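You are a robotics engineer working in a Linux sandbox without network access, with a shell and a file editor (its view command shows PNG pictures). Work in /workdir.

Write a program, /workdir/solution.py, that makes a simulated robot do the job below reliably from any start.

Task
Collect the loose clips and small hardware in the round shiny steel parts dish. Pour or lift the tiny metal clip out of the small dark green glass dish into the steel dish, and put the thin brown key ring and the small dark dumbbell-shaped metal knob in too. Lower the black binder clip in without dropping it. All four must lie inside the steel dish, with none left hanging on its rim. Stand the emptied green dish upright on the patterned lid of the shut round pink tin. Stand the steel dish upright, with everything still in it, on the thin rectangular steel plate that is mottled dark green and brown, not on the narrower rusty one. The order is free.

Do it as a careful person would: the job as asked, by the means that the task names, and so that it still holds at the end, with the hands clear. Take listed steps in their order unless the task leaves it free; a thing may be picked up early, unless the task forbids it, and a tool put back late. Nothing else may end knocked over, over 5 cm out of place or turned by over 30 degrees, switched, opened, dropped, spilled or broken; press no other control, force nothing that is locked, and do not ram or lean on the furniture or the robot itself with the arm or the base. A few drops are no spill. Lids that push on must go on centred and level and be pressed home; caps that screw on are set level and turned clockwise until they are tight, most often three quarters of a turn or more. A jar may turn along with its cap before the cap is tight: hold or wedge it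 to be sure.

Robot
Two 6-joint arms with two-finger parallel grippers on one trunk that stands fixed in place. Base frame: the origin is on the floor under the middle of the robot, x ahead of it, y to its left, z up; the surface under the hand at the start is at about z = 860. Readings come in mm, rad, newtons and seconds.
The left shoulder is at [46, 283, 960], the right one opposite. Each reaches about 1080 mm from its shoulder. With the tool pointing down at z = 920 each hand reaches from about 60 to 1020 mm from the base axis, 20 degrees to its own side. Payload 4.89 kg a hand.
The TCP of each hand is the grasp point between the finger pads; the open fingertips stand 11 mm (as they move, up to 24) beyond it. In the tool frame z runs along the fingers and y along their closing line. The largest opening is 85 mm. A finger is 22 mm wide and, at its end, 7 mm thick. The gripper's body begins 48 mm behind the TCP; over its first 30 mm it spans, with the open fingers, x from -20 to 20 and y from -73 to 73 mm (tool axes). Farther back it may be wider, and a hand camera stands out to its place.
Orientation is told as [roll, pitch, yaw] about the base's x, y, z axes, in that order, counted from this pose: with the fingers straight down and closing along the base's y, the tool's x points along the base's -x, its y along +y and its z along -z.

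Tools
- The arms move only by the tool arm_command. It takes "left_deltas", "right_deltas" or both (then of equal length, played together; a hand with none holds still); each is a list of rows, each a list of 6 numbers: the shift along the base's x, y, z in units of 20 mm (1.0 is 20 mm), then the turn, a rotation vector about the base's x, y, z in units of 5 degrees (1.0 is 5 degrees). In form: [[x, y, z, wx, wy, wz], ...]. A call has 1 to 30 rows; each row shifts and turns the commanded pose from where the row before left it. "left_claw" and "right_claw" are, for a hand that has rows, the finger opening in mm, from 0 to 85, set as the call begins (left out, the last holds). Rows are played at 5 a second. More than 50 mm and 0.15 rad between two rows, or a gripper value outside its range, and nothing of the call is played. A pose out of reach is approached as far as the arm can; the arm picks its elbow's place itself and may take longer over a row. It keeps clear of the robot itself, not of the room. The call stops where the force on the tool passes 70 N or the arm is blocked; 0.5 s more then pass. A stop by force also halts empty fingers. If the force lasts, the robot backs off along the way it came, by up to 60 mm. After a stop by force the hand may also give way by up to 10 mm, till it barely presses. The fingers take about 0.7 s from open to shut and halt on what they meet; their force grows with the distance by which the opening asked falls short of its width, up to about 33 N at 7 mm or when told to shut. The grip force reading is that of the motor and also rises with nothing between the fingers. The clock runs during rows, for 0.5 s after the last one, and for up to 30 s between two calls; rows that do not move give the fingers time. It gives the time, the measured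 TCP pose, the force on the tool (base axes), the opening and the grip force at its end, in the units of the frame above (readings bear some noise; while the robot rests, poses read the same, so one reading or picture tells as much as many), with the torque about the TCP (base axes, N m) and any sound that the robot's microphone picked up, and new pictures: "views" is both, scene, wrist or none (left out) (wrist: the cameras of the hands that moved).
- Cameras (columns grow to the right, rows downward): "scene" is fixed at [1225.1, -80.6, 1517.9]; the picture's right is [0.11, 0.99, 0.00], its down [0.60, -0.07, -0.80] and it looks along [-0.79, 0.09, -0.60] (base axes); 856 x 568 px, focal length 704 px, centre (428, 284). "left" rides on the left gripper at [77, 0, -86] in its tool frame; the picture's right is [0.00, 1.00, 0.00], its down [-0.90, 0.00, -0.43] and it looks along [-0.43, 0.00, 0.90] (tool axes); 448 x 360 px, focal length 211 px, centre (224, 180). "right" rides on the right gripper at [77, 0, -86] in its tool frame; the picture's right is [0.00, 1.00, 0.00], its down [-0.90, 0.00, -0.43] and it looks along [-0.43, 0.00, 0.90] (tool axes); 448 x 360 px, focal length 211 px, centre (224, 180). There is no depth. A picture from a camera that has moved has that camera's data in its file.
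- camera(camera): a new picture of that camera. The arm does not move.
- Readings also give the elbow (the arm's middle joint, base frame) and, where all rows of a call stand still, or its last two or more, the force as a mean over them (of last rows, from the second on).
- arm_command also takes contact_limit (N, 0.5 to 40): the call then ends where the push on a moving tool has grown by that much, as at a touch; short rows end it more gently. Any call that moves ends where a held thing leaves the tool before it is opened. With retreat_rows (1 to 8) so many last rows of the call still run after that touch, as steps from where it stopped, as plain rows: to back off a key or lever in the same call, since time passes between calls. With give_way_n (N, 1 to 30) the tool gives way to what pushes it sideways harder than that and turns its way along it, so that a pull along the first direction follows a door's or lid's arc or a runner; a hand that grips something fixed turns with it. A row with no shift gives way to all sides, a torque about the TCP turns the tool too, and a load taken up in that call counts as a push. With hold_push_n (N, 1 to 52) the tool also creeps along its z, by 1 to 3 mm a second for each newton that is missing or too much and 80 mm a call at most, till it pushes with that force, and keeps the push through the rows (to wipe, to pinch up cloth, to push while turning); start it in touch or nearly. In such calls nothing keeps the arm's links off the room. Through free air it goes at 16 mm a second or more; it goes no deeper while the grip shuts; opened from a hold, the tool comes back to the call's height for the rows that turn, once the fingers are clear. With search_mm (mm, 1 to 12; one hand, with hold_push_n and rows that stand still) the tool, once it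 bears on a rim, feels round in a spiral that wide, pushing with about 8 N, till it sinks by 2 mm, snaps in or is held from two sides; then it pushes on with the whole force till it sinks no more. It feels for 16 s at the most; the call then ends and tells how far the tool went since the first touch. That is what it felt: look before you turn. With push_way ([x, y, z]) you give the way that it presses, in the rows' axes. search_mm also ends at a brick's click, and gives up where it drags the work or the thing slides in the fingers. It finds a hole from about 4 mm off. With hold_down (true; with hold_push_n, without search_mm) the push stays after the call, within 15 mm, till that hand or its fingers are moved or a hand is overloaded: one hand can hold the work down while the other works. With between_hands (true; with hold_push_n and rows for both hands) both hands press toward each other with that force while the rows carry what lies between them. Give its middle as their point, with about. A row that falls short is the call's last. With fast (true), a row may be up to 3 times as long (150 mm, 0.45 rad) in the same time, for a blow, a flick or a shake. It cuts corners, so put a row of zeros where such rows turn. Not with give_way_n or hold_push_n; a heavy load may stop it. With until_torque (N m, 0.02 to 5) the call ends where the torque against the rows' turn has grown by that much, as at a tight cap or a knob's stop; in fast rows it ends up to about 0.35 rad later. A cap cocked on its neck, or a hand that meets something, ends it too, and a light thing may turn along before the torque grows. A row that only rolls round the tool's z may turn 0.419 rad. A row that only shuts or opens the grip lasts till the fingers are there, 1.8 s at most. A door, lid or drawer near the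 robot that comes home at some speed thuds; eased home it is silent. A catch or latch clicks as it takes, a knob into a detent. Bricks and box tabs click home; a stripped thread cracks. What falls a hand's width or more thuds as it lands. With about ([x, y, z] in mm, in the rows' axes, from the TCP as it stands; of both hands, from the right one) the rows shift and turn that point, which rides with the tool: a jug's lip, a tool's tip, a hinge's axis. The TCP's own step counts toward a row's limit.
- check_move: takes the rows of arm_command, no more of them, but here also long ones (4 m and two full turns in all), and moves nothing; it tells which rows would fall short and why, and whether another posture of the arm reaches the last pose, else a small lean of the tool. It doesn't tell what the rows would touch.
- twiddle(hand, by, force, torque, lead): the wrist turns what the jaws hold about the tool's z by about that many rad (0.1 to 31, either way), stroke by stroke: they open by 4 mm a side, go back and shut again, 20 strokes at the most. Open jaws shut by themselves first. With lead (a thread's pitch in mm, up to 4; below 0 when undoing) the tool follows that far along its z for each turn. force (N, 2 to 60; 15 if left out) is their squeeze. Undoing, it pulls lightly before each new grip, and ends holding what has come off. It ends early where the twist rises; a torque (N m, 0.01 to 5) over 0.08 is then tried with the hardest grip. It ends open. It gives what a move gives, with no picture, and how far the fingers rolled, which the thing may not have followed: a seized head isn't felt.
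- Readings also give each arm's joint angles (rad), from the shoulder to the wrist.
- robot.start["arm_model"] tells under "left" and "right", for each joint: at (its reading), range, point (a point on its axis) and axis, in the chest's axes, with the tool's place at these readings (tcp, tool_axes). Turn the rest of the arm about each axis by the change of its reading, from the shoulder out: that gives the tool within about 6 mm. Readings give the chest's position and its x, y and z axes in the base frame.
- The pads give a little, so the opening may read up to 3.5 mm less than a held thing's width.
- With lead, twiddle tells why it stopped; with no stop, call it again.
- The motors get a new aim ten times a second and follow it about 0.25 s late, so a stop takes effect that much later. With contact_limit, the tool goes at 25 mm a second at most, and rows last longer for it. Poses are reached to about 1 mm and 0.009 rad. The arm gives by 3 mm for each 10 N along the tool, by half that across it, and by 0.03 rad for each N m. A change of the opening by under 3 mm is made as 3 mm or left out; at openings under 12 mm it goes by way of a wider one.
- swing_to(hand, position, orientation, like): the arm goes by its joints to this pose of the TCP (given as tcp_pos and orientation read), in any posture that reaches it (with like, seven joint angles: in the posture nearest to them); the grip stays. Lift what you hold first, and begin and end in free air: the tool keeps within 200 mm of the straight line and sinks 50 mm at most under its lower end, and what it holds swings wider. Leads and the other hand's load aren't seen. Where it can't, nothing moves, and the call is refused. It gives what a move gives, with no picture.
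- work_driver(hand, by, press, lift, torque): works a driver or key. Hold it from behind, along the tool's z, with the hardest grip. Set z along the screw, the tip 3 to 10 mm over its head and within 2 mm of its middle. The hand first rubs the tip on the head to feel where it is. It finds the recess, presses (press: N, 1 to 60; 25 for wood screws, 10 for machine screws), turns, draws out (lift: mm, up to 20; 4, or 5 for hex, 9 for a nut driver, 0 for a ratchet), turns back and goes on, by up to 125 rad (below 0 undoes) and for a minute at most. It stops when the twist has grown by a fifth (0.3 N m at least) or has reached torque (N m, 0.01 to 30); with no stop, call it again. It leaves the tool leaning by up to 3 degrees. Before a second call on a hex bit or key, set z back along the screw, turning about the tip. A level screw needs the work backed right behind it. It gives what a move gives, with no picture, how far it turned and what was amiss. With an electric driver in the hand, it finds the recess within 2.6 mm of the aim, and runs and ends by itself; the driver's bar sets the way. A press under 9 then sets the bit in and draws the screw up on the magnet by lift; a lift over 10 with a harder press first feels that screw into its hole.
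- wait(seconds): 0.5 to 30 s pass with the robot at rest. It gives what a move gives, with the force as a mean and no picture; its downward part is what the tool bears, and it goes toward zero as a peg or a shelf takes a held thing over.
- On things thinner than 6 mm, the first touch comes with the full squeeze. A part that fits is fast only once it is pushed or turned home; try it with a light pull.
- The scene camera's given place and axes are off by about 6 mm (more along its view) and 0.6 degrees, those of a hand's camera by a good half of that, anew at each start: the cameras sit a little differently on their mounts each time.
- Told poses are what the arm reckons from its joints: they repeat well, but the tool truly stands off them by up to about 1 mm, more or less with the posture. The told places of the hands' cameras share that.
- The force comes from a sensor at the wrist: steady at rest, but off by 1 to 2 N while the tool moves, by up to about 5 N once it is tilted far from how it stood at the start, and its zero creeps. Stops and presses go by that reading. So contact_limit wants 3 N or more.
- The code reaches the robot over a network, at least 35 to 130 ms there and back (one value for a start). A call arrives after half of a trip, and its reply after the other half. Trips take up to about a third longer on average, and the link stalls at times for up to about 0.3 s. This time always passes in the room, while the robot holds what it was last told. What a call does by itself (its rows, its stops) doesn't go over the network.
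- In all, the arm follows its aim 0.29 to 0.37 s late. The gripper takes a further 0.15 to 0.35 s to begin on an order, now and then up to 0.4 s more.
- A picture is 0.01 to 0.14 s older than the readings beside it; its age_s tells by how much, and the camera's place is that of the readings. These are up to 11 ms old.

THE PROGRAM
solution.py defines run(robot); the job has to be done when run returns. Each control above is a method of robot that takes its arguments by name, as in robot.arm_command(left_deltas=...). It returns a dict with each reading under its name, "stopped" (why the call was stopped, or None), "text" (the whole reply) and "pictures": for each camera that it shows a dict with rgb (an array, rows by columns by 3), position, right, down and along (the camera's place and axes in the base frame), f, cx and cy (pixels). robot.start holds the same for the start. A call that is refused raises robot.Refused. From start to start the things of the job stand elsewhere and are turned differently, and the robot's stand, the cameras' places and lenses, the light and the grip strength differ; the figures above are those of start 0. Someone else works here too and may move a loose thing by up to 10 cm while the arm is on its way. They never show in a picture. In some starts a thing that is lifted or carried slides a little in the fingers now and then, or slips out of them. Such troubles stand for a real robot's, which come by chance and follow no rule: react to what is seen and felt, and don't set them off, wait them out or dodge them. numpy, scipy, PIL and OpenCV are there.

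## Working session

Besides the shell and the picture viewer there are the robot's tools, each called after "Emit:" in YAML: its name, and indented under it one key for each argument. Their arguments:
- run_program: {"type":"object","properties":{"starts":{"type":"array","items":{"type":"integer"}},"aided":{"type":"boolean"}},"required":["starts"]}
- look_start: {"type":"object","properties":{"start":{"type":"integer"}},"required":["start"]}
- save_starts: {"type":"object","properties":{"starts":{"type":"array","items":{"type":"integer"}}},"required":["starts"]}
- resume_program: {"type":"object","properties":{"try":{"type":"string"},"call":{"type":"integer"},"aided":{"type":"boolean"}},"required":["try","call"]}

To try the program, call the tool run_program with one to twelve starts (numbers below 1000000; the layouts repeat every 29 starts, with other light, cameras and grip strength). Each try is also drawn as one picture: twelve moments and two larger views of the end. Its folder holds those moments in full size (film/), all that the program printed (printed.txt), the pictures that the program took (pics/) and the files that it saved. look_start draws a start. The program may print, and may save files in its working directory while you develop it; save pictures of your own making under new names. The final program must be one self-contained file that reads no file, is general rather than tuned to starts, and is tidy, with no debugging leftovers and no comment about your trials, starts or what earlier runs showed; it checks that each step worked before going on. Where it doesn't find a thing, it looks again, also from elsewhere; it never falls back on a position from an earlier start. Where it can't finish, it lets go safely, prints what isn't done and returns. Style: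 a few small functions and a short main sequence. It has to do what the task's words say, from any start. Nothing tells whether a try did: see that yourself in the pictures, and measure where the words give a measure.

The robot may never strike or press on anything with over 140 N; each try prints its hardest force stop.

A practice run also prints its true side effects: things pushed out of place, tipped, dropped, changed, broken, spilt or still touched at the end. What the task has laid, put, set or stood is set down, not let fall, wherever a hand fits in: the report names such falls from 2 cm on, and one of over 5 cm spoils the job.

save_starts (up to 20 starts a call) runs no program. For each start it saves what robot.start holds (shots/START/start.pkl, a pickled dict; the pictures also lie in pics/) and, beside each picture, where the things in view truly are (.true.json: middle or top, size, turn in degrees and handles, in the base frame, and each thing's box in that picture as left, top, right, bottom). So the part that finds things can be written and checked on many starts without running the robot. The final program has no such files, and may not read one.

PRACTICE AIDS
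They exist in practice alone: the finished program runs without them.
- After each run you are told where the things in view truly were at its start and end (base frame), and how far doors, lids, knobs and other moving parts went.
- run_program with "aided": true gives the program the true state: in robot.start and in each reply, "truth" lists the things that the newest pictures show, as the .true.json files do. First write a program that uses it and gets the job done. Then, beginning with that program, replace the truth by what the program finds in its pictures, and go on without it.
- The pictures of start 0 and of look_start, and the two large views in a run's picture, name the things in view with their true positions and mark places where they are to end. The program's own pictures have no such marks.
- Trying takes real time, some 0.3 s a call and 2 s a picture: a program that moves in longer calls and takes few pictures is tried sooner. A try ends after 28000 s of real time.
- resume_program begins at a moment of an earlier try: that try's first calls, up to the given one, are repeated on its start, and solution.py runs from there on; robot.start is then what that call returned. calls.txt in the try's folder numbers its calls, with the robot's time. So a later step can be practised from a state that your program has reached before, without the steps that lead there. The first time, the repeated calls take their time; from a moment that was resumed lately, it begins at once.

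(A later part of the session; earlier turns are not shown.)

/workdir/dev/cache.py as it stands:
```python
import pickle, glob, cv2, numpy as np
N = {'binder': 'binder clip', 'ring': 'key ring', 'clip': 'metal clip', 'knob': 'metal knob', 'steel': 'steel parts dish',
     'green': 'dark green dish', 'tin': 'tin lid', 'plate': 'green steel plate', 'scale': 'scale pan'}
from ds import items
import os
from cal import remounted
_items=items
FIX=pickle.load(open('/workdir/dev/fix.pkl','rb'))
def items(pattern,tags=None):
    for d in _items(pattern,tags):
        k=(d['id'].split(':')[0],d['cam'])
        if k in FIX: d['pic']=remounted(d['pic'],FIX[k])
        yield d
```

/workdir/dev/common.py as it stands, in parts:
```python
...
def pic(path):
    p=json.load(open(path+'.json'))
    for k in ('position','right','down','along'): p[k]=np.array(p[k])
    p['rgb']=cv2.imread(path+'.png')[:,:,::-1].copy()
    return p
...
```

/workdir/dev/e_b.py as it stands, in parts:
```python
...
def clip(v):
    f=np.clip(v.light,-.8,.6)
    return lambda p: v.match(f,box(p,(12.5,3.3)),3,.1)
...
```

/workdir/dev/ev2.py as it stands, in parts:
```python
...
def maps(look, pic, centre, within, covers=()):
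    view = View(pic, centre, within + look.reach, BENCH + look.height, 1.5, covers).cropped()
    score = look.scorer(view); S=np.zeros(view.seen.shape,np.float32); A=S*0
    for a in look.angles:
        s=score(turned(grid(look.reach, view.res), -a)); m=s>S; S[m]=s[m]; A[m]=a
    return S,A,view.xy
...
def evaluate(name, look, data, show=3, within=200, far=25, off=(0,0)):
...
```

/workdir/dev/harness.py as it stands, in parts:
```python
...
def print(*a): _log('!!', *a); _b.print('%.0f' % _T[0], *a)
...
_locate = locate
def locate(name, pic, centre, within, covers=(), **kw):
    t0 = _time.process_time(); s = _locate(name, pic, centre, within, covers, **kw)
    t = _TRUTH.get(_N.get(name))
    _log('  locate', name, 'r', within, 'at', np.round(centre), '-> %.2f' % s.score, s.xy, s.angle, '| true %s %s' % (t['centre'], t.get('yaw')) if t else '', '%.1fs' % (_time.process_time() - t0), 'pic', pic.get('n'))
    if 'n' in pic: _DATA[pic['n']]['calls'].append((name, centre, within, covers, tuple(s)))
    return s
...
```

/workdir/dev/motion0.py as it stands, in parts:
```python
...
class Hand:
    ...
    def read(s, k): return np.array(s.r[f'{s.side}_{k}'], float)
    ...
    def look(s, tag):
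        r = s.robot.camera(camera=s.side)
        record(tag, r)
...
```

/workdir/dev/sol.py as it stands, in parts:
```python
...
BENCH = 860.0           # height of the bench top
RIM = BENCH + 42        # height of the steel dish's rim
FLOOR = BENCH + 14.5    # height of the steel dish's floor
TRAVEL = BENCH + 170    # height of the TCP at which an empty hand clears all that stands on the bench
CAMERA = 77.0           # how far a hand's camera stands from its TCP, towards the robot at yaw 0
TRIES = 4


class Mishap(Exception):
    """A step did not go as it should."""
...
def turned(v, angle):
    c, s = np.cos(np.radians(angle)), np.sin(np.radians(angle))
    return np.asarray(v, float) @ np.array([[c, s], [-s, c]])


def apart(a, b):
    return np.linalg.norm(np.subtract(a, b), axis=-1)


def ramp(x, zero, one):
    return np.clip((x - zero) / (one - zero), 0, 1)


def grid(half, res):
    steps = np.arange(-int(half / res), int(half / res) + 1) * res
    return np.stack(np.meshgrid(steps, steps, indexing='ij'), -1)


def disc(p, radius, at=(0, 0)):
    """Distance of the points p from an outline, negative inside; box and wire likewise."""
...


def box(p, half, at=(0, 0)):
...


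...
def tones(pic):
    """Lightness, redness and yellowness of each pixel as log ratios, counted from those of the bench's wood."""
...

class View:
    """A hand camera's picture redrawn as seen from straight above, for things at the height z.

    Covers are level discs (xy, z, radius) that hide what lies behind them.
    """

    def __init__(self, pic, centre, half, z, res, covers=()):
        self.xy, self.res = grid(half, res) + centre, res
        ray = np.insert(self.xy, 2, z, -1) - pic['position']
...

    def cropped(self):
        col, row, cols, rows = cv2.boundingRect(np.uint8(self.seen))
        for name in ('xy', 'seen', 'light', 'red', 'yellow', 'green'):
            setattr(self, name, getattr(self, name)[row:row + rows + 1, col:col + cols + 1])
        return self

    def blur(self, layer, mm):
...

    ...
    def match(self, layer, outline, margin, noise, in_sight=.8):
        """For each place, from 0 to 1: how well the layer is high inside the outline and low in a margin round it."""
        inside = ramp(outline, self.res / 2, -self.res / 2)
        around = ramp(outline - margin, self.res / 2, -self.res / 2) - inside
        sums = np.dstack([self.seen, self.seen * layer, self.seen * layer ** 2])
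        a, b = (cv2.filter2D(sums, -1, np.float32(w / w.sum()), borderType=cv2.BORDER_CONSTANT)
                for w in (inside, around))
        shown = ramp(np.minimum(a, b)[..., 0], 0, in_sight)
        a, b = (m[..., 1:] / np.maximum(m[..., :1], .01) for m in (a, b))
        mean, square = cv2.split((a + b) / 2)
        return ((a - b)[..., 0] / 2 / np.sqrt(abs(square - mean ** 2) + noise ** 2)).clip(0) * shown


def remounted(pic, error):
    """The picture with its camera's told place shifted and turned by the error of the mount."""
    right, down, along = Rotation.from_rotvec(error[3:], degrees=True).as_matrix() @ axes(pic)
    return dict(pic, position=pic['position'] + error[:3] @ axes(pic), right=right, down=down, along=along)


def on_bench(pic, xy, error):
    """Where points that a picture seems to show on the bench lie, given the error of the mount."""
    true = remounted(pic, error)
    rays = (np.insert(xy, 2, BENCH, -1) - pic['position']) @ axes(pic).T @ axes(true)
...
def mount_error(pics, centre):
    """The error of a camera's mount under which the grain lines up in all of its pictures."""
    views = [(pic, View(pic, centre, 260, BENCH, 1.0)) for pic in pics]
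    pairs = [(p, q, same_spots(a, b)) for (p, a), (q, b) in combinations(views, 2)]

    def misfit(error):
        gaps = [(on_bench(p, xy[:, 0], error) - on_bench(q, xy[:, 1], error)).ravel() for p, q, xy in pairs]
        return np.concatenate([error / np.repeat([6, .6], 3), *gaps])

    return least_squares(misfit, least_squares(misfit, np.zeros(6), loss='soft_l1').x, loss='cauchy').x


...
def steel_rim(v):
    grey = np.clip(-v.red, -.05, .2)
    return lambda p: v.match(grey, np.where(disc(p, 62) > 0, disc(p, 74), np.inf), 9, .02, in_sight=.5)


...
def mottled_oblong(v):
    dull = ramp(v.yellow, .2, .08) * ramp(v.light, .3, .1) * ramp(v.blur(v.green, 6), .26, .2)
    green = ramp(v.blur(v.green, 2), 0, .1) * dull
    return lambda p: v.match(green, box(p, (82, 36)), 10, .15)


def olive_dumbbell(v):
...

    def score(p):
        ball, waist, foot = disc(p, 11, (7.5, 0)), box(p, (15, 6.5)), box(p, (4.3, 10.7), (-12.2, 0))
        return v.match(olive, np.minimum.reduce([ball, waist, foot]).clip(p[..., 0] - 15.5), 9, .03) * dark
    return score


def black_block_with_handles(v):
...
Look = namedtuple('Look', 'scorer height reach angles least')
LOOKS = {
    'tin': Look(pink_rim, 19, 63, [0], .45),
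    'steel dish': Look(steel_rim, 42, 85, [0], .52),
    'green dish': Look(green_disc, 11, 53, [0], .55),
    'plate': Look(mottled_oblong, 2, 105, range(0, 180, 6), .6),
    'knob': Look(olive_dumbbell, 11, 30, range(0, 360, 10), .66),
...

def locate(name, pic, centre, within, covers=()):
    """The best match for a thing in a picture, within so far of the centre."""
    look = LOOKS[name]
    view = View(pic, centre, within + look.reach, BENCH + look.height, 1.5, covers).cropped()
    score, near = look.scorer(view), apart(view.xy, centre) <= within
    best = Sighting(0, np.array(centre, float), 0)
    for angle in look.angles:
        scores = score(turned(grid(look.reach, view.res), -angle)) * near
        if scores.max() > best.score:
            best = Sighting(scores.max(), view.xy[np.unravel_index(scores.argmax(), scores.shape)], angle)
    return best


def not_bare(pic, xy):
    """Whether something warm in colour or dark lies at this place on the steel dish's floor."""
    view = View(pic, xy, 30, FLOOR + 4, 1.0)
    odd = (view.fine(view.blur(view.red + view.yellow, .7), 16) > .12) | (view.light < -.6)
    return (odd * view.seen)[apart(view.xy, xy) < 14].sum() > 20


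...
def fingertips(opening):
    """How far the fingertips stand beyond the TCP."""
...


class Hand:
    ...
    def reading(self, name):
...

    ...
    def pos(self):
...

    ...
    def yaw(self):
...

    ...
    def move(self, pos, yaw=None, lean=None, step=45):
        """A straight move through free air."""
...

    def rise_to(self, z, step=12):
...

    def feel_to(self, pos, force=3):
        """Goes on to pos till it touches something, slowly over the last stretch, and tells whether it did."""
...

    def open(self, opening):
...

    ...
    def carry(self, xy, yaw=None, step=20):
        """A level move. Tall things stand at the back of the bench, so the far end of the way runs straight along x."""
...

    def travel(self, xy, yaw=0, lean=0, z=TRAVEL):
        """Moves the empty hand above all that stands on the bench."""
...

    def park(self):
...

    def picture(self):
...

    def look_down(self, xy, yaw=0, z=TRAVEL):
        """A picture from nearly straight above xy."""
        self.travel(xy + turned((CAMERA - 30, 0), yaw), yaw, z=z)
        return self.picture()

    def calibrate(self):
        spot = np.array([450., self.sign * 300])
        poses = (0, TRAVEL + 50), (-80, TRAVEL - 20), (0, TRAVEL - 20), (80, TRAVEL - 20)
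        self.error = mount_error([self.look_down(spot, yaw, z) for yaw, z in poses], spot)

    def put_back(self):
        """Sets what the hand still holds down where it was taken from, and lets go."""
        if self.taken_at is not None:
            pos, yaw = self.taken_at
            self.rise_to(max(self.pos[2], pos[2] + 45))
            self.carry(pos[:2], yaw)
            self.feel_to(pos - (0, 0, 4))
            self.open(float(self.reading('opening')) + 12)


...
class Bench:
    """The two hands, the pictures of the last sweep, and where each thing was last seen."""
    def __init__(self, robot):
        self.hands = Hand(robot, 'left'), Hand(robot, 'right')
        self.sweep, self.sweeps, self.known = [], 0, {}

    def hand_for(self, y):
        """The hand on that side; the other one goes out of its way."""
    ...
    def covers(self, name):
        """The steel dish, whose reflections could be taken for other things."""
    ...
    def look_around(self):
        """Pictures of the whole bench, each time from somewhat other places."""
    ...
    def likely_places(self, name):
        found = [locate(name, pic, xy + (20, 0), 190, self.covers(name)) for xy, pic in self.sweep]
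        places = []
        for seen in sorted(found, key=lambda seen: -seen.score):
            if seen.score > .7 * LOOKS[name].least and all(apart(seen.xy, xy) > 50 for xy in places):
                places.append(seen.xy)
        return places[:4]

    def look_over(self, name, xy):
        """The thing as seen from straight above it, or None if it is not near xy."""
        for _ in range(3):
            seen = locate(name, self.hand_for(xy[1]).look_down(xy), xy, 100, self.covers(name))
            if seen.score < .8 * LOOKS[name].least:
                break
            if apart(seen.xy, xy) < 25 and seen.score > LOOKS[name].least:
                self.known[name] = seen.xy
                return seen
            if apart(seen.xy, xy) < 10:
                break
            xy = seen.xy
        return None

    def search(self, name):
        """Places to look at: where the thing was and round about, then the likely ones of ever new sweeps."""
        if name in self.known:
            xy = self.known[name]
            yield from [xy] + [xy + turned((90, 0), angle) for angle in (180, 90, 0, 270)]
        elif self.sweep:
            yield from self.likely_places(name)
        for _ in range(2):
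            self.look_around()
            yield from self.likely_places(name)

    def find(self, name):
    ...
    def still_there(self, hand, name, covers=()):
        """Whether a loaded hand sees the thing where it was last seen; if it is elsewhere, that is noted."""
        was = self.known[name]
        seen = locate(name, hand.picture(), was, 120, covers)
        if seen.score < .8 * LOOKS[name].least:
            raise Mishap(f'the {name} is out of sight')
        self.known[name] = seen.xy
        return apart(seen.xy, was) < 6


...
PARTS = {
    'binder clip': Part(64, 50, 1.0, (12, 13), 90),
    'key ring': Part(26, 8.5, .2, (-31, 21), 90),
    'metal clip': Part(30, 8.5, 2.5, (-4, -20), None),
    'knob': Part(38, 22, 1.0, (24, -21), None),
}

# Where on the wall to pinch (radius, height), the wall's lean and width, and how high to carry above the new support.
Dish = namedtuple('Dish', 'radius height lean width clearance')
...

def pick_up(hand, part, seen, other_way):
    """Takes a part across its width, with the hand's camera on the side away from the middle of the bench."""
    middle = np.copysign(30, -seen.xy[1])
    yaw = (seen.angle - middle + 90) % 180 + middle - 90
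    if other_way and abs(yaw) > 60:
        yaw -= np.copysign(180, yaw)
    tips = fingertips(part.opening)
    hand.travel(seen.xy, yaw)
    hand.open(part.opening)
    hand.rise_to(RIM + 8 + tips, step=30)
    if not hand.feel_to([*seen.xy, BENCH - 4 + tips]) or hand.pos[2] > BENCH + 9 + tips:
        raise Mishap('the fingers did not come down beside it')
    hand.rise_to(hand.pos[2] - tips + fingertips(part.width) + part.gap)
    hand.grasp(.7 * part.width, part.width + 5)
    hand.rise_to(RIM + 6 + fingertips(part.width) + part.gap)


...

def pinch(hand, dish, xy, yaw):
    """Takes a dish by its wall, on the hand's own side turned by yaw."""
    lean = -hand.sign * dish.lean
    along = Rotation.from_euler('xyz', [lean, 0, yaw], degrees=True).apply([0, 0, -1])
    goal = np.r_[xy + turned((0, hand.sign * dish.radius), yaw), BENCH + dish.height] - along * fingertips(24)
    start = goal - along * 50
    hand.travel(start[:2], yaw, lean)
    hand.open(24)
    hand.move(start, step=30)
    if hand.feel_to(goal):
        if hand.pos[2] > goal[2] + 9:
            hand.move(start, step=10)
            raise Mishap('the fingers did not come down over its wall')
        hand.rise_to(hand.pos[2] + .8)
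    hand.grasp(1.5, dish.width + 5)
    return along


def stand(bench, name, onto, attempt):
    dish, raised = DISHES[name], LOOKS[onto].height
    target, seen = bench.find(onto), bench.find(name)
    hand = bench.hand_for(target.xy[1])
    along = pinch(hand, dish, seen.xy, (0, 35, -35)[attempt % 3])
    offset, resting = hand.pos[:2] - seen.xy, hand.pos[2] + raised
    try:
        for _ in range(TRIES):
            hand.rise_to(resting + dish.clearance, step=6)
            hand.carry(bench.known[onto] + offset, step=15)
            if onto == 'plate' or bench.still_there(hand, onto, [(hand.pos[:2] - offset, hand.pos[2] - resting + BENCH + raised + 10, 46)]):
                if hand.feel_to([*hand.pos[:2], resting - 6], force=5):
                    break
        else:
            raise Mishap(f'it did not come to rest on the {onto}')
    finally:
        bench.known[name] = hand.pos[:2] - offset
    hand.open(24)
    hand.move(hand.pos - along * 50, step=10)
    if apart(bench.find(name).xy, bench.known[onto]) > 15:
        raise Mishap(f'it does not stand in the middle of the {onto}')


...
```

View /workdir/dev/a.png

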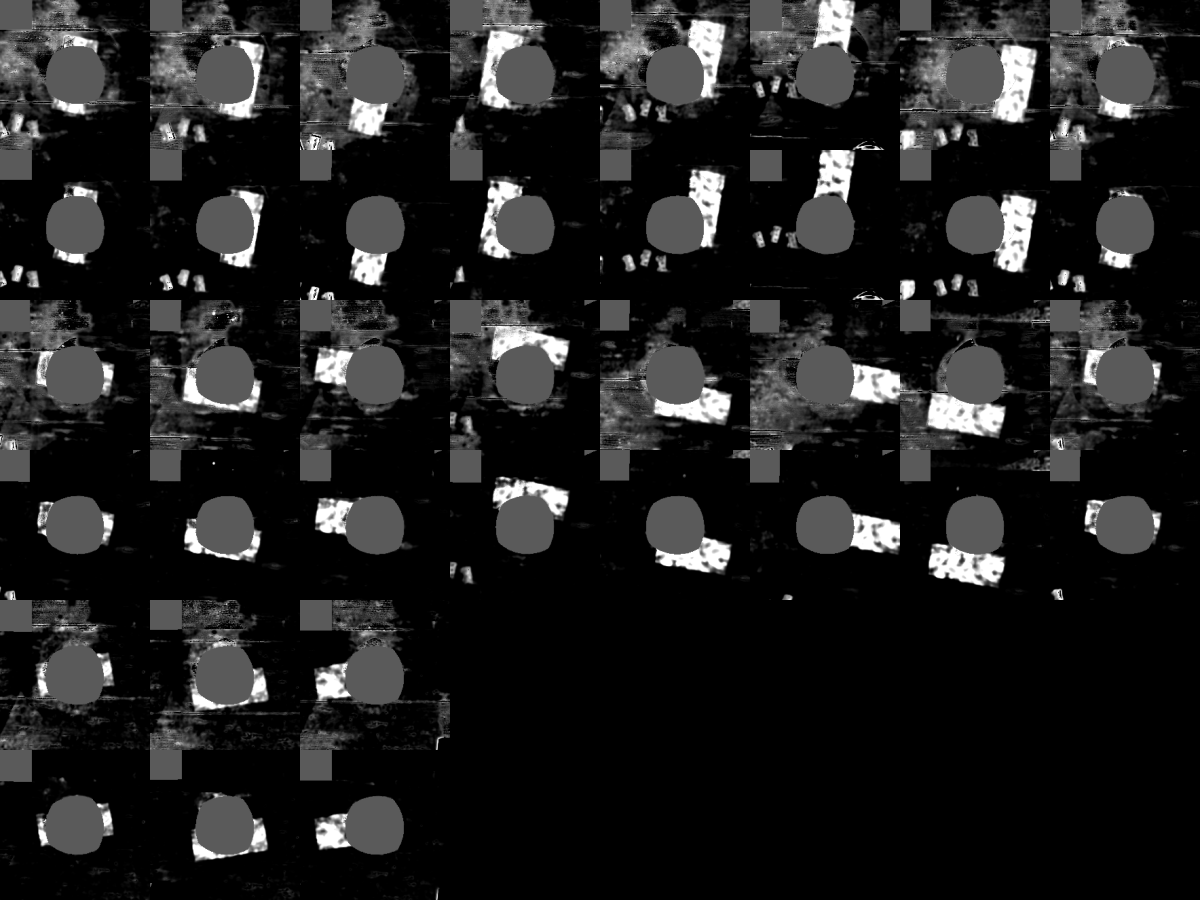

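```bash
cd /workdir/dev; cp sol.py sol_v1.py; python - <<'E'
s=open('sol.py').read()
def rep(a,b,n=1):
    global s
    assert s.count(a)==n,(a,s.count(a)); s=s.replace(a,b)
old=s[s.index('class View:'):s.index('    def cropped(self):')]
rep(old,'''def seen_at(pic, points, covers):
    """The picture's tones at these points, and whether it shows them. Covers are discs (xy, z, radius) in the way."""
    ray = points - pic['position']
    u, v = (ray @ pic[axis] / np.maximum(ray @ pic['along'], 1) for axis in ('right', 'down'))
    col, row = np.float32([pic['cx'] + pic['f'] * u - .5, pic['cy'] + pic['f'] * v - .5])
    rows, cols = pic['rgb'].shape[:2]
    clear_of_fingers = v < .12 + np.maximum(abs(u) - .57, 0) / 1.5
    shown = (col > 0) & (col < cols - 1) & (row > 0) & (row < rows - 1) & clear_of_fingers
    for xy, level, radius in covers:
        crossing = pic['position'] + ray * (level - pic['position'][2]) / ray[..., 2:]
        shown &= apart(crossing[..., :2], xy) > radius
    return cv2.remap(tones(pic), col, row, cv2.INTER_LINEAR, borderMode=cv2.BORDER_REPLICATE), shown


def summed(layer, weights):
    return cv2.filter2D(np.float32(layer), -1, np.float32(weights), borderType=cv2.BORDER_CONSTANT)


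class View:
    """Pictures of a hand's camera redrawn as one, seen from straight above, for things at the height z."""

    def __init__(self, pics, centre, half, z, res, covers=()):
        self.xy, self.res = grid(half, res) + centre, res
        images, shown = map(np.array, zip(*(seen_at(pic, np.insert(self.xy, 2, z, -1), covers) for pic in pics)))
        weights = np.float32(shown[..., None] + .001)
        self.seen = np.float32(shown.any(0))
        self.light, self.red, self.yellow = cv2.split((images * weights).sum(0) / weights.sum(0))
        self.green = self.yellow - self.red

''')
rep('''        a, b = (cv2.filter2D(sums, -1, np.float32(w / w.sum()), borderType=cv2.BORDER_CONSTANT)
                for w in (inside, around))
''','''        a, b = (summed(sums, weights / weights.sum()) for weights in (inside, around))
''')
rep('''.clip(0) * shown

''','''.clip(0) * shown

    def circle(self, p, radius):
        """For each place, from 0 to 1: how well the edges run along a circle round it."""
        slopes = [a + 1j * b for a, b in map(np.gradient, (self.blur(self.light, 1), self.blur(3 * self.red, 1)))]
        edges = self.seen * sum(s ** 2 for s in slopes) / (sum(abs(s) ** 2 for s in slopes) + .02 ** 2)
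        band = ramp(abs(disc(p, radius)), 2.5, 1)
        wanted = band * np.exp(2j * np.arctan2(p[..., 1], p[..., 0]))
        agreement = summed(edges.real, wanted.real) + summed(edges.imag, wanted.imag)
        return agreement.clip(0) / summed(self.seen, band).clip(.7 * band.sum())

''')
rep("View(pic, centre, 260, BENCH, 1.0)","View([pic], centre, 260, BENCH, 1.0)")
rep("View(pic, xy, 30, FLOOR + 4, 1.0)","View([pic], xy, 30, FLOOR + 4, 1.0)")
rep('''    return lambda p: v.match(grey, np.where(disc(p, 62) > 0, disc(p, 74), np.inf), 9, .02, in_sight=.5)
''','''
    def score(p):
        wall = np.where(disc(p, 62) > 0, disc(p, 74), np.inf)
        return np.sqrt(v.match(grey, wall, 9, .02, in_sight=.5) * v.circle(p, 74))
    return score
''')
rep('''    green = ramp(v.blur(v.green, 2), 0, .1) * dull
    return lambda p: v.match(green, box(p, (82, 36)), 10, .15)''','''    green = ramp(v.blur(v.green, 2), 0, .1) * ramp(v.blur(v.red, 2), 0, -.08) * dull
    return lambda p: v.match(green, box(p, (82, 36)), 10, .15, in_sight=.2)''')
rep('''def locate(name, pic, centre, within, covers=()):
    """The best match for a thing in a picture, within so far of the centre."""''','''def locate(name, pics, centre, within, covers=()):
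    """The best match for a thing in these pictures, within so far of the centre."""''')
rep("View(pic, centre, within + look.reach","View(pics, centre, within + look.reach")
rep("locate(name, pic, xy + (20, 0), 190","locate(name, [pic], xy + (20, 0), 190")
open('sol.py','w').write(s)
E
sed -i 's/view = View(pic, centre/view = View([pic], centre/' ev2.py
cat > e_g.py <<'E'
from ev2 import *
import ev2
for run in ('010_start31','010_start33','010_start54'):
  for k in range(8):
    its=list(items(run,['chk%d'%k]))
    if len(its)!=5: continue
    t=its[0]['truth']; c=np.array(t['steel parts dish']['centre'][:2]); pl=np.array(t['green steel plate']['centre'][:2])
    v=View([d['pic'] for d in its[1:]],c,240,BENCH+2,1.5,[(c,RIM,78),(c,BENCH,62)]); f=mottled_oblong(v)
    S=np.max([f(turned(grid(105,1.5),-a)) for a in range(0,180,6)],0)
    dist=apart(v.xy,pl); S=S*(apart(v.xy,c)<130); i=np.unravel_index((S*(dist<20)).argmax(),S.shape); j=np.unravel_index((S*(dist>=20)).argmax(),S.shape)
    print(run,k,'true %.2f err %.1f false %.2f at %.0f'%(S[i],dist[i],S[j],dist[j]))
data=[d for p in ('008*','009*') for d in items(p) if d['cam']!='scene' and d['tag'].startswith(('survey','over plate','over binder','stand the steel','put the binder'))]
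evaluate('plate',LOOKS['plate'],data,show=5)
E
python e_g.py
```

```text
010_start31 0 true 0.73 err 2.7 false 0.48 at 21
010_start31 1 true 0.82 err 2.7 false 0.60 at 31
010_start31 2 true 0.83 err 3.2 false 0.68 at 26
010_start31 3 true 0.77 err 2.2 false 0.66 at 43
010_start31 4 true 0.82 err 2.9 false 0.69 at 21
010_start31 5 true 0.80 err 3.8 false 0.70 at 20
010_start31 6 true 0.82 err 2.8 false 0.63 at 21
010_start31 7 true 0.73 err 9.6 false 0.60 at 20
010_start33 0 true 0.71 err 0.0 false 0.44 at 20
010_start33 1 true 0.76 err 0.7 false 0.58 at 36
010_start33 2 true 0.82 err 4.1 false 0.64 at 21
010_start33 3 true 0.79 err 2.7 false 0.65 at 48
010_start33 4 true 0.81 err 0.0 false 0.63 at 21
010_start33 5 true 0.83 err 1.5 false 0.71 at 68
010_start33 6 true 0.82 err 1.1 false 0.60 at 20
010_start33 7 true 0.73 err 0.0 false 0.54 at 20
010_start54 0 true 0.73 err 2.7 false 0.46 at 21
010_start54 1 true 0.78 err 2.5 false 0.59 at 21
010_start54 2 true 0.80 err 3.2 false 0.63 at 21
  (off)            n= 72 true min 0.00 p10 0.00 med 0.00 | false max 0.89 med 0.56 | err med 0.0 max 0.0
  over near        n=  1 true min 0.75 p10 0.75 med 0.75 | false max 0.63 med 0.63 | err med 0.4 max 0.4
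  over over        n= 23 true min 0.75 p10 0.77 med 0.80 | false max 0.68 med 0.58 | err med 1.4 max 2.9
  put near         n=  1 true min 0.79 p10 0.79 med 0.79 | false max 0.55 med 0.55 | err med 1.2 max 1.2
  put over         n=  2 true min 0.79 p10 0.79 med 0.80 | false max 0.56 med 0.56 | err med 2.3 max 2.4
  stand over       n=  4 true min 0.39 p10 0.41 med 0.64 | false max 0.61 med 0.51 | err med 11.0 max 24.8
  survey near      n=  5 true min 0.70 p10 0.70 med 0.73 | false max 0.57 med 0.51 | err med 1.1 max 2.7
  survey over      n=  2 true min 0.76 p10 0.76 med 0.77 | false max 0.57 med 0.56 | err med 1.6 max 1.8
     0.39 0.41 009_start49:43 stand the steel dish on the plate [ 605.9 -281.1] err 24.8 off 15
     0.44 0.41 009_start50:43 stand the steel dish on the plate [ 590.3 -320. ] err 19.2 off 11
     0.75 0.51 008_start48:11 over binder [ 644.7 -292.9] err 0.5 off 38
     0.76 0.66 008_start37:11 over binder [ 589.7 -196. ] err 2.3 off 47
     0.76 0.57 008_start47:4 survey [ 604.8 -226.7] err 1.4 off 37
     9.00 0.89 009_start49:10 put the binder clip in the steel dish [900.7 676.5] err 0.0 off 624
     9.00 0.73 009_start50:10 put the binder clip in the steel dish [801.3 673.5] err 0.0 off 700
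     9.00 0.71 009_start50:19 put the binder clip in the steel dish [ 589.6 -291.3] err 0.0 off 134
     9.00 0.70 009_start50:16 put the binder clip in the steel dish [ 589.  -290.1] err 0.0 off 210
     9.00 0.69 008_start39:4 survey [ 755.2 -393.2] err 0.0 off 204
```

```bash
cd /workdir/dev; python - <<'E'
s=open('sol.py').read()
def rep(a,b,n=1):
    global s
    assert s.count(a)==n,(a,s.count(a)); s=s.replace(a,b)
def between(a,b): return s[s.index(a):s.index(b) if b else None]
rep("self.xy, self.res = grid(half, res) + centre, res","self.xy, self.res, self.all_round = grid(half, res) + centre, res, len(pics) > 1")
rep("10, .15, in_sight=.2)","10, .15, in_sight=.2 if v.all_round else .8)")
rep("[row:row + rows + 1, col:col + cols + 1]","[row:row + rows + 2, col:col + cols + 2]")
rep("TRIES = 4\n","REACH = 850.0           # how far from the base a hand can go at that height\nTRIES = 4\n".replace("REACH","REACH"))
rep('''CAMERA = 77.0           # how far a hand's camera stands from its TCP, towards the robot at yaw 0
REACH = 850.0           # how far from the base a hand can go at that height
''','''REACH = 850.0           # how far from the base a hand can go at that height
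CAMERA = 77.0           # how far a hand's camera stands from its TCP, towards the robot at yaw 0
''')
rep('''        self.travel(xy + turned((CAMERA - 30, 0), yaw), yaw, z=z)
''','''        place = xy + turned((CAMERA - 30, 0), yaw)
        self.travel(place * min(1, REACH / apart(place, 0)), yaw, z=z)
''')
rep('''    def calibrate(self):
        spot = np.array([450., self.sign * 300])
''','''    def calibrate(self, spot):
''')
rep("self.open(float(self.reading('opening')) + 12)","self.open(float(self.reading('opening')) + 16)")
rep('''        self.sweep, self.sweeps, self.known = [], 0, {}
''','''        self.robot, self.sweep, self.sweeps, self.known = robot, [], 0, {}
''')
rep(between("    def look_over(self","    def search("),'''    def pictures_of(self, name, xy):
        """One from straight above xy, or four from all round where the plate may lie under the steel dish."""
        hand, dish = self.hand_for(xy[1]), self.known.get('steel dish')
        if name == 'plate' and apart(dish, xy) < 150:
            return [hand.look_down(dish + turned((0, 150), turn), turn % 180) for turn in (0, 180, 90, 270)]
        return [hand.look_down(xy)]

    def look_over(self, name, xy):
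        """The thing as seen from close above it, or None if it is not near xy."""
        for _ in range(3):
            seen = locate(name, self.pictures_of(name, xy), xy, 100, self.covers(name))
            if seen.score > LOOKS[name].least and apart(seen.xy, xy) < 25:
                self.known[name] = seen.xy
                return seen
            if seen.score < .8 * LOOKS[name].least or apart(seen.xy, xy) < 10:
                break
            xy = seen.xy
        return None

''')
rep('''        for _ in range(2):
            self.look_around()
''','''        for _ in range(0 if name == 'metal clip' else 2):   # too much else on the bench looks like the small clip
            self.look_around()
''')
rep("locate(name, hand.picture(), was, 120, covers)","locate(name, [hand.picture()], was, 120, covers)")
rep('''def pinch(hand, dish, xy, yaw):
    """Takes a dish by its wall, on the hand's own side turned by yaw."""
''','''def pinch(hand, dish, foot, yaw):
    """Takes a dish by its wall, on the hand's own side turned by yaw, and gives the way that the fingers point."""
''')
rep("goal = np.r_[xy + turned((0, hand.sign * dish.radius), yaw), BENCH + dish.height] - along * fingertips(24)",
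    "goal = foot + np.r_[turned((0, hand.sign * dish.radius), yaw), dish.height] - along * fingertips(24)")
rep(between("def stand(",None),'''def set_on(bench, hand, name, onto, offset):
    """Carries the held dish, whose foot lies at that offset from the TCP, till it rests on the middle of its stand."""
    top = BENCH + LOOKS[onto].height
    for _ in range(TRIES):
        hand.rise_to(top + DISHES[name].clearance - offset[2], step=6)
        hand.carry(bench.known[onto] - offset[:2], step=15)
        rests = hand.feel_to([*hand.pos[:2], top - 6 - offset[2]], force=5)
        hidden = [((hand.pos + offset)[:2], top + LOOKS[name].height, 46)]
        if (onto == 'plate' or bench.still_there(hand, onto, hidden)) and rests:   # the steel dish hides the plate
            return
    raise Mishap(f'it did not come to rest on the {onto}')


def stand(bench, name, onto, attempt):
    target, seen = bench.find(onto), bench.find(name)
    foot = np.r_[seen.xy, BENCH + LOOKS[onto].height * (apart(seen.xy, target.xy) < 55)]
    hand = bench.hand_for(target.xy[1])
    along = pinch(hand, DISHES[name], foot, (0, 35, -35)[attempt % 3])
    offset = foot - hand.pos
    try:
        set_on(bench, hand, name, onto, offset)
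    finally:
        bench.known[name] = (hand.pos + offset)[:2]
    hand.open(24)
    hand.move(hand.pos - along * 50, step=10)
    if apart(bench.find(name).xy, bench.find(onto).xy) > 15:
        raise Mishap(f'it does not stand in the middle of the {onto}')


def calibrate(bench, attempt):
    for side in (1, -1):
        bench.hand_for(side).calibrate(np.array([450. - 30 * attempt, side * 300]))


def withdraw(bench, _attempt):
    for hand in bench.hands:
        hand.park()


def done(bench, what, step, *things):
    """Tries a step till it works, and tells whether it did."""
    for attempt in range(TRIES):
        try:
            for hand in bench.hands:
                hand.put_back()
            step(bench, *things, attempt)
            return True
        except (Mishap, bench.robot.Refused) as mishap:
            print(f'Could not {what}: {mishap}')
    return False


def run(robot):
    bench = Bench(robot)
    parts = [(f'put the {name} in the steel dish', collect, name) for name in PARTS]
    dishes = [(f'stand the {name} on the {dish.onto}', stand, name, dish.onto) for name, dish in DISHES.items()]
    done(bench, 'calibrate the cameras', calibrate)
    undone = [step[0] for step in parts if not done(bench, *step)]
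    undone += [step[0] for step in dishes if undone or not done(bench, *step)]
    done(bench, 'withdraw the hands', withdraw)
    print('Not done: ' + '; '.join(undone) if undone else 'All done.')
''')
rep(between("# Where on the wall to pinch","\n\ndef pick_up"),'''# Where on the wall to pinch (radius, height), the wall's lean and width, its stand, and how high above that to carry.
Dish = namedtuple('Dish', 'radius height lean width onto clearance')
DISHES = {'green dish': Dish(38, 2, 15, 8.5, 'tin', 20), 'steel dish': Dish(64, 21, 20, 3, 'plate', 22)}
''')
rep("'steel dish': Look(steel_rim, 42, 85, [0], .52)","'steel dish': Look(steel_rim, 42, 85, [0], .48)")
open('sol.py','w').write(s)
h=open('harness.py').read()
h=h.replace("def locate(name, pic, centre","def locate(name, pics, centre").replace("s = _locate(name, pic, centre","pic = pics[0]; s = _locate(name, pics, centre")
open('harness.py','w').write(h)
E
awk 'length>120' sol.py; cat sol.py harness.py > ../solution.py; python -c "import sol"
```

```text
(no output)
```

Emit:
run_program:
  starts: [51,52,53,55]
  aided: true

```text
start 51: the program ran to its end; ended at 1099 s after 675 calls; force stops 0; side effects: none; picture: runs/011_start51/film.png
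truly, at the start (base frame, mm): binder clip middle [668.0, -270.0, 871.0], turned -158.0 degrees; steel parts dish middle [542.0, -89.0, 881.0], turned -18.0 degrees; metal clip middle [600.0, 200.0, 868.0], turned 90.0 degrees; key ring middle [518.0, -230.0, 864.0], turned 52.0 degrees; metal knob middle [766.0, 151.0, 871.0], turned 90.0 degrees; dark green dish middle [600.0, 200.0, 866.0], turned 90.0 degrees; tin lid middle [732.0, 323.0, 876.0], turned 90.0 degrees; green steel plate middle [704.0, -276.0, 861.0], turned -169.0 degrees; clip handle middle [663.0, -259.0, 873.0], turned to -0.0 degrees (shut 0.0, open 32.0); scale pan middle [745.0, 25.0, 972.0], slid to 0.0 (shut 0.0, open 20.0); clip jaw middle [597.0, 197.0, 872.0], turned to -0.0 degrees (shut 0.0, open 25.0); long bolt middle [761.0, -87.0, 868.0], turned 90.0 degrees; gasket eye middle [807.0, -126.0, 871.0], turned 88.0 degrees; hinge leaf middle [700.0, -452.0, 862.0], turned 98.0 degrees; spring scale middle [766.0, 23.0, 904.0], turned 84.0 degrees; thin white lead middle [827.0, -106.0, 868.0]
truly, at the end (base frame, mm): binder clip middle [723.0, -253.0, 885.0], turned -3.0 degrees; steel parts dish middle [705.0, -277.0, 883.0], turned -19.0 degrees; metal clip middle [703.0, -297.0, 879.0], turned 47.0 degrees; key ring middle [673.0, -280.0, 880.0], turned 90.0 degrees; metal knob middle [728.0, -298.0, 887.0], turned 87.0 degrees; dark green dish middle [733.0, 325.0, 885.0], turned 88.0 degrees; tin lid middle [732.0, 323.0, 876.0], turned 90.0 degrees; green steel plate middle [704.0, -276.0, 861.0], turned -169.0 degrees; black power test lead middle [679.0, 482.0, 883.0]; hinge leaf middle [688.0, -488.0, 862.0], turned 76.0 degrees; figure-eight plug middle [700.0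, -600.0, 897.0], turned 90.0 degrees; hinge leaf middle [700.0, -452.0, 862.0], turned 98.0 degrees; hinge leaf middle [701.0, -524.0, 862.0], turned 110.0 degrees; 12 volt supply middle [685.0, 684.0, 905.0], turned 0.0 degrees; clip jaw middle [699.0, -297.0, 883.0], turned to -0.0 degrees (shut 0.0, open 25.0)
truly, parts that move: clip handle turns from 0 (shut) to 32 (open) degrees: -0 at the start, -0 to -0 on the way, -0 at the end; scale pan slides from 0 (shut) to 20 (open) mm: 0 at the start, 0 to 0 on the way, 0 at the end; clip jaw turns from 0 (shut) to 25 (open) degrees: -0 at the start, -0 to -0 on the way, -0 at the end; supply switch turns from -12 (shut) to 12 (open) degrees: -12 at the start, -12 to -12 on the way, -12 at the end; right key slides from 0 (shut) to 1 (open) mm: -0 at the start, -0 to -0 on the way, -0 at the end; home key slides from 0 (shut) to 1 (open) mm: -0 at the start, -0 to -0 on the way, -0 at the end; zoom in key slides from 0 (shut) to 1 (open) mm: -0 at the start, -0 to -0 on the way, -0 at the end; record button slides from 0 (shut) to 2 (open) mm: -0 at the start, -0 to -0 on the way, -0 at the end
534 Could not stand the steel dish on the plate: the plate was not found
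716 Could not stand the steel dish on the plate: the plate was not found
899 Could not stand the steel dish on the plate: the plate was not found
1089 Could not stand the steel dish on the plate: the plate was not found
1099 Not done: stand the steel dish on the plate

start 52: the program ran to its end; ended at 385 s after 192 calls; force stops 0; side effects: none; picture: runs/011_start52/film.png
truly, at the start (base frame, mm): binder clip middle [641.0, -339.0, 871.0], turned 24.0 degrees; steel parts dish middle [346.0, 153.0, 881.0], turned 113.0 degrees; metal clip middle [550.0, 200.0, 868.0], turned 90.0 degrees; key ring middle [376.0, -205.0, 864.0], turned 172.0 degrees; metal knob middle [716.0, 151.0, 871.0], turned 90.0 degrees; dark green dish middle [550.0, 200.0, 866.0], turned 90.0 degrees; tin lid middle [682.0, 323.0, 876.0], turned 90.0 degrees; green steel plate middle [605.0, -333.0, 861.0], turned 12.0 degrees; clip jaw middle [547.0, 197.0, 872.0], turned to -0.0 degrees (shut 0.0, open 25.0); scale pan middle [695.0, 25.0, 972.0], slid to 0.0 (shut 0.0, open 20.0); round steel block middle [692.0, 101.0, 877.0], turned 90.0 degrees; round tin middle [682.0, 323.0, 869.0], turned 90.0 degrees; spring scale middle [716.0, 23.0, 904.0], turned 84.0 degrees; black power test lead middle [629.0, 482.0, 883.0]; long bolt middle [711.0, -87.0, 868.0], turned 90.0 degrees; wrapped cable hank middle [779.0, 225.0, 882.0], turned 90.0 degrees
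truly, at the end (base frame, mm): binder clip middle [623.0, -309.0, 885.0], turned -1.0 degrees; steel parts dish middle [606.0, -331.0, 883.0], turned 112.0 degrees; metal clip middle [604.0, -350.0, 879.0], turned 47.0 degrees; key ring middle [574.0, -336.0, 880.0], turned 92.0 degrees; metal knob middle [630.0, -354.0, 887.0], turned 87.0 degrees; dark green dish middle [682.0, 324.0, 885.0], turned 88.0 degrees; tin lid middle [682.0, 323.0, 876.0], turned 90.0 degrees; green steel plate middle [605.0, -333.0, 861.0], turned 12.0 degrees; red test plug middle [605.0, 645.0, 963.0], turned 90.0 degrees; black power test lead middle [629.0, 482.0, 883.0]; clip jaw middle [600.0, -350.0, 883.0], turned to -0.0 degrees (shut 0.0, open 25.0); hinge leaf middle [638.0, -488.0, 862.0], turned 76.0 degrees; clip handle middle [622.0, -321.0, 887.0], turned to -0.0 degrees (shut 0.0, open 32.0); figure-eight plug middle [650.0, -600.0, 897.0], turned 90.0 degrees; hinge leaf middle [650.0, -452.0, 862.0], turned 98.0 degrees; hinge leaf middle [651.0, -524.0, 862.0], turned 110.0 degrees
truly, parts that move: clip jaw turns from 0 (shut) to 25 (open) degrees: -0 at the start, -0 to -0 on the way, -0 at the end; scale pan slides from 0 (shut) to 20 (open) mm: 0 at the start, 0 to 0 on the way, 0 at the end; supply switch turns from -12 (shut) to 12 (open) degrees: -12 at the start, -12 to -12 on the way, -12 at the end; clip handle turns from 0 (shut) to 32 (open) degrees: -0 at the start, -0 to -0 on the way, -0 at the end; up key slides from 0 (shut) to 1 (open) mm: -0 at the start, -0 to -0 on the way, -0 at the end; preset store key slides from 0 (shut) to 1 (open) mm: -0 at the start, -0 to -0 on the way, -0 at the end; home key slides from 0 (shut) to 1 (open) mm: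 -0 at the start, -0 to -0 on the way, -0 at the end; blue up key slides from 0 (shut) to 1 (open) mm: -0 at the start, -0 to -0 on the way, -0 at the end
385 All done.

start 53: the program ran to its end; ended at 382 s after 191 calls; force stops 0; side effects: none; picture: runs/011_start53/film.png
truly, at the start (base frame, mm): binder clip middle [560.0, -281.0, 871.0], turned 102.0 degrees; steel parts dish middle [388.0, 55.0, 881.0], turned 83.0 degrees; metal clip middle [550.0, 200.0, 868.0], turned 90.0 degrees; key ring middle [454.0, -174.0, 864.0], turned -67.0 degrees; metal knob middle [716.0, 151.0, 871.0], turned 90.0 degrees; dark green dish middle [550.0, 200.0, 866.0], turned 90.0 degrees; tin lid middle [682.0, 323.0, 876.0], turned 90.0 degrees; green steel plate middle [547.0, -315.0, 861.0], turned 91.0 degrees; clip handle middle [571.0, -278.0, 873.0], turned to -0.0 degrees (shut 0.0, open 32.0); scale pan middle [695.0, 25.0, 972.0], slid to 0.0 (shut 0.0, open 20.0); clip jaw middle [547.0, 197.0, 872.0], turned to -0.0 degrees (shut 0.0, open 25.0); round tin middle [682.0, 323.0, 869.0], turned 90.0 degrees; black power test lead middle [629.0, 482.0, 883.0]; long bolt middle [711.0, -87.0, 868.0], turned 90.0 degrees; gasket eye middle [757.0, -126.0, 871.0], turned 88.0 degrees; spring scale middle [716.0, 23.0, 904.0], turned 84.0 degrees
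truly, at the end (base frame, mm): binder clip middle [573.0, -288.0, 885.0], turned -5.0 degrees; steel parts dish middle [552.0, -315.0, 883.0], turned 78.0 degrees; metal clip middle [549.0, -334.0, 879.0], turned 43.0 degrees; key ring middle [521.0, -316.0, 880.0], turned 85.0 degrees; metal knob middle [572.0, -338.0, 887.0], turned 83.0 degrees; dark green dish middle [681.0, 324.0, 885.0], turned 89.0 degrees; tin lid middle [682.0, 323.0, 876.0], turned 90.0 degrees; green steel plate middle [547.0, -315.0, 861.0], turned 91.0 degrees; clip jaw middle [545.0, -334.0, 883.0], turned to -0.0 degrees (shut 0.0, open 25.0); red test plug middle [605.0, 645.0, 963.0], turned 90.0 degrees; black power test lead middle [629.0, 482.0, 883.0]; clip handle middle [572.0, -300.0, 887.0], turned to -0.0 degrees (shut 0.0, open 32.0); hinge leaf middle [638.0, -488.0, 862.0], turned 76.0 degrees; figure-eight plug middle [650.0, -600.0, 897.0], turned 90.0 degrees; hinge leaf middle [650.0, -452.0, 862.0], turned 98.0 degrees; hinge leaf middle [651.0, -524.0, 862.0], turned 110.0 degrees
truly, parts that move: clip handle turns from 0 (shut) to 32 (open) degrees: -0 at the start, -0 to -0 on the way, -0 at the end; scale pan slides from 0 (shut) to 20 (open) mm: 0 at the start, 0 to 0 on the way, 0 at the end; clip jaw turns from 0 (shut) to 25 (open) degrees: -0 at the start, -0 to -0 on the way, -0 at the end; supply switch turns from -12 (shut) to 12 (open) degrees: -12 at the start, -12 to -12 on the way, -12 at the end; home key slides from 0 (shut) to 1 (open) mm: -0 at the start, -0 to -0 on the way, -0 at the end; blue up key slides from 0 (shut) to 1 (open) mm: -0 at the start, -0 to -0 on the way, -0 at the end; blue right key slides from 0 (shut) to 1 (open) mm: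 -0 at the start, -0 to -0 on the way, -0 at the end
382 All done.

start 55: the program ran to its end; ended at 470 s after 233 calls; force stops 0; side effects: none; picture: runs/011_start55/film.png
truly, at the start (base frame, mm): binder clip middle [578.0, -166.0, 871.0], turned 48.0 degrees; steel parts dish middle [331.0, 128.0, 881.0], turned 34.0 degrees; metal clip middle [500.0, 250.0, 868.0], turned 90.0 degrees; key ring middle [378.0, -97.0, 864.0], turned -106.0 degrees; metal knob middle [666.0, 201.0, 871.0], turned 90.0 degrees; dark green dish middle [500.0, 250.0, 866.0], turned 90.0 degrees; tin lid middle [632.0, 373.0, 876.0], turned 90.0 degrees; green steel plate middle [543.0, -176.0, 861.0], turned 37.0 degrees; scale pan middle [645.0, 75.0, 972.0], slid to 0.0 (shut 0.0, open 20.0); clip handle middle [587.0, -174.0, 873.0], turned to -0.0 degrees (shut 0.0, open 32.0); long bolt middle [661.0, -37.0, 868.0], turned 90.0 degrees; spring scale middle [666.0, 73.0, 904.0], turned 84.0 degrees; round tin middle [632.0, 373.0, 869.0], turned 90.0 degrees; gasket eye middle [707.0, -76.0, 871.0], turned 88.0 degrees; black power test lead middle [579.0, 532.0, 883.0]; clip jaw middle [497.0, 247.0, 872.0], turned to -0.0 degrees (shut 0.0, open 25.0)
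truly, at the end (base frame, mm): binder clip middle [561.0, -150.0, 885.0], turned -5.0 degrees; steel parts dish middle [544.0, -175.0, 883.0], turned 29.0 degrees; metal clip middle [541.0, -195.0, 879.0], turned 44.0 degrees; key ring middle [512.0, -174.0, 880.0], turned 88.0 degrees; metal knob middle [568.0, -197.0, 887.0], turned 84.0 degrees; dark green dish middle [632.0, 373.0, 885.0], turned 90.0 degrees; tin lid middle [632.0, 373.0, 876.0], turned 90.0 degrees; green steel plate middle [543.0, -176.0, 861.0], turned 37.0 degrees; black power test lead middle [579.0, 532.0, 883.0]; red test plug middle [555.0, 695.0, 963.0], turned 90.0 degrees; hinge leaf middle [588.0, -438.0, 862.0], turned 76.0 degrees; hinge leaf middle [601.0, -474.0, 862.0], turned 110.0 degrees; hinge leaf middle [600.0, -402.0, 862.0], turned 98.0 degrees; supply switch middle [619.0, 666.0, 908.0], turned to -12.0 degrees (shut -12.0, open 12.0); round tin middle [632.0, 373.0, 869.0], turned 90.0 degrees; 12 volt supply middle [585.0, 734.0, 905.0], turned 0.0 degrees
truly, parts that move: scale pan slides from 0 (shut) to 20 (open) mm: 0 at the start, 0 to 0 on the way, 0 at the end; clip handle turns from 0 (shut) to 32 (open) degrees: -0 at the start, -0 to -0 on the way, -0 at the end; clip jaw turns from 0 (shut) to 25 (open) degrees: -0 at the start, -0 to -0 on the way, -0 at the end; supply switch turns from -12 (shut) to 12 (open) degrees: -12 at the start, -12 to -12 on the way, -12 at the end; blue up key slides from 0 (shut) to 1 (open) mm: -0 at the start, -0 to -0 on the way, -0 at the end; blue right key slides from 0 (shut) to 1 (open) mm: -0 at the start, -0 to -0 on the way, -0 at the end; preset store key slides from 0 (shut) to 1 (open) mm: -0 at the start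, -0 to -0 on the way, -0 at the end; up key slides from 0 (shut) to 1 (open) mm: -0 at the start, -0 to -0 on the way, -0 at the end
470 All done.
```

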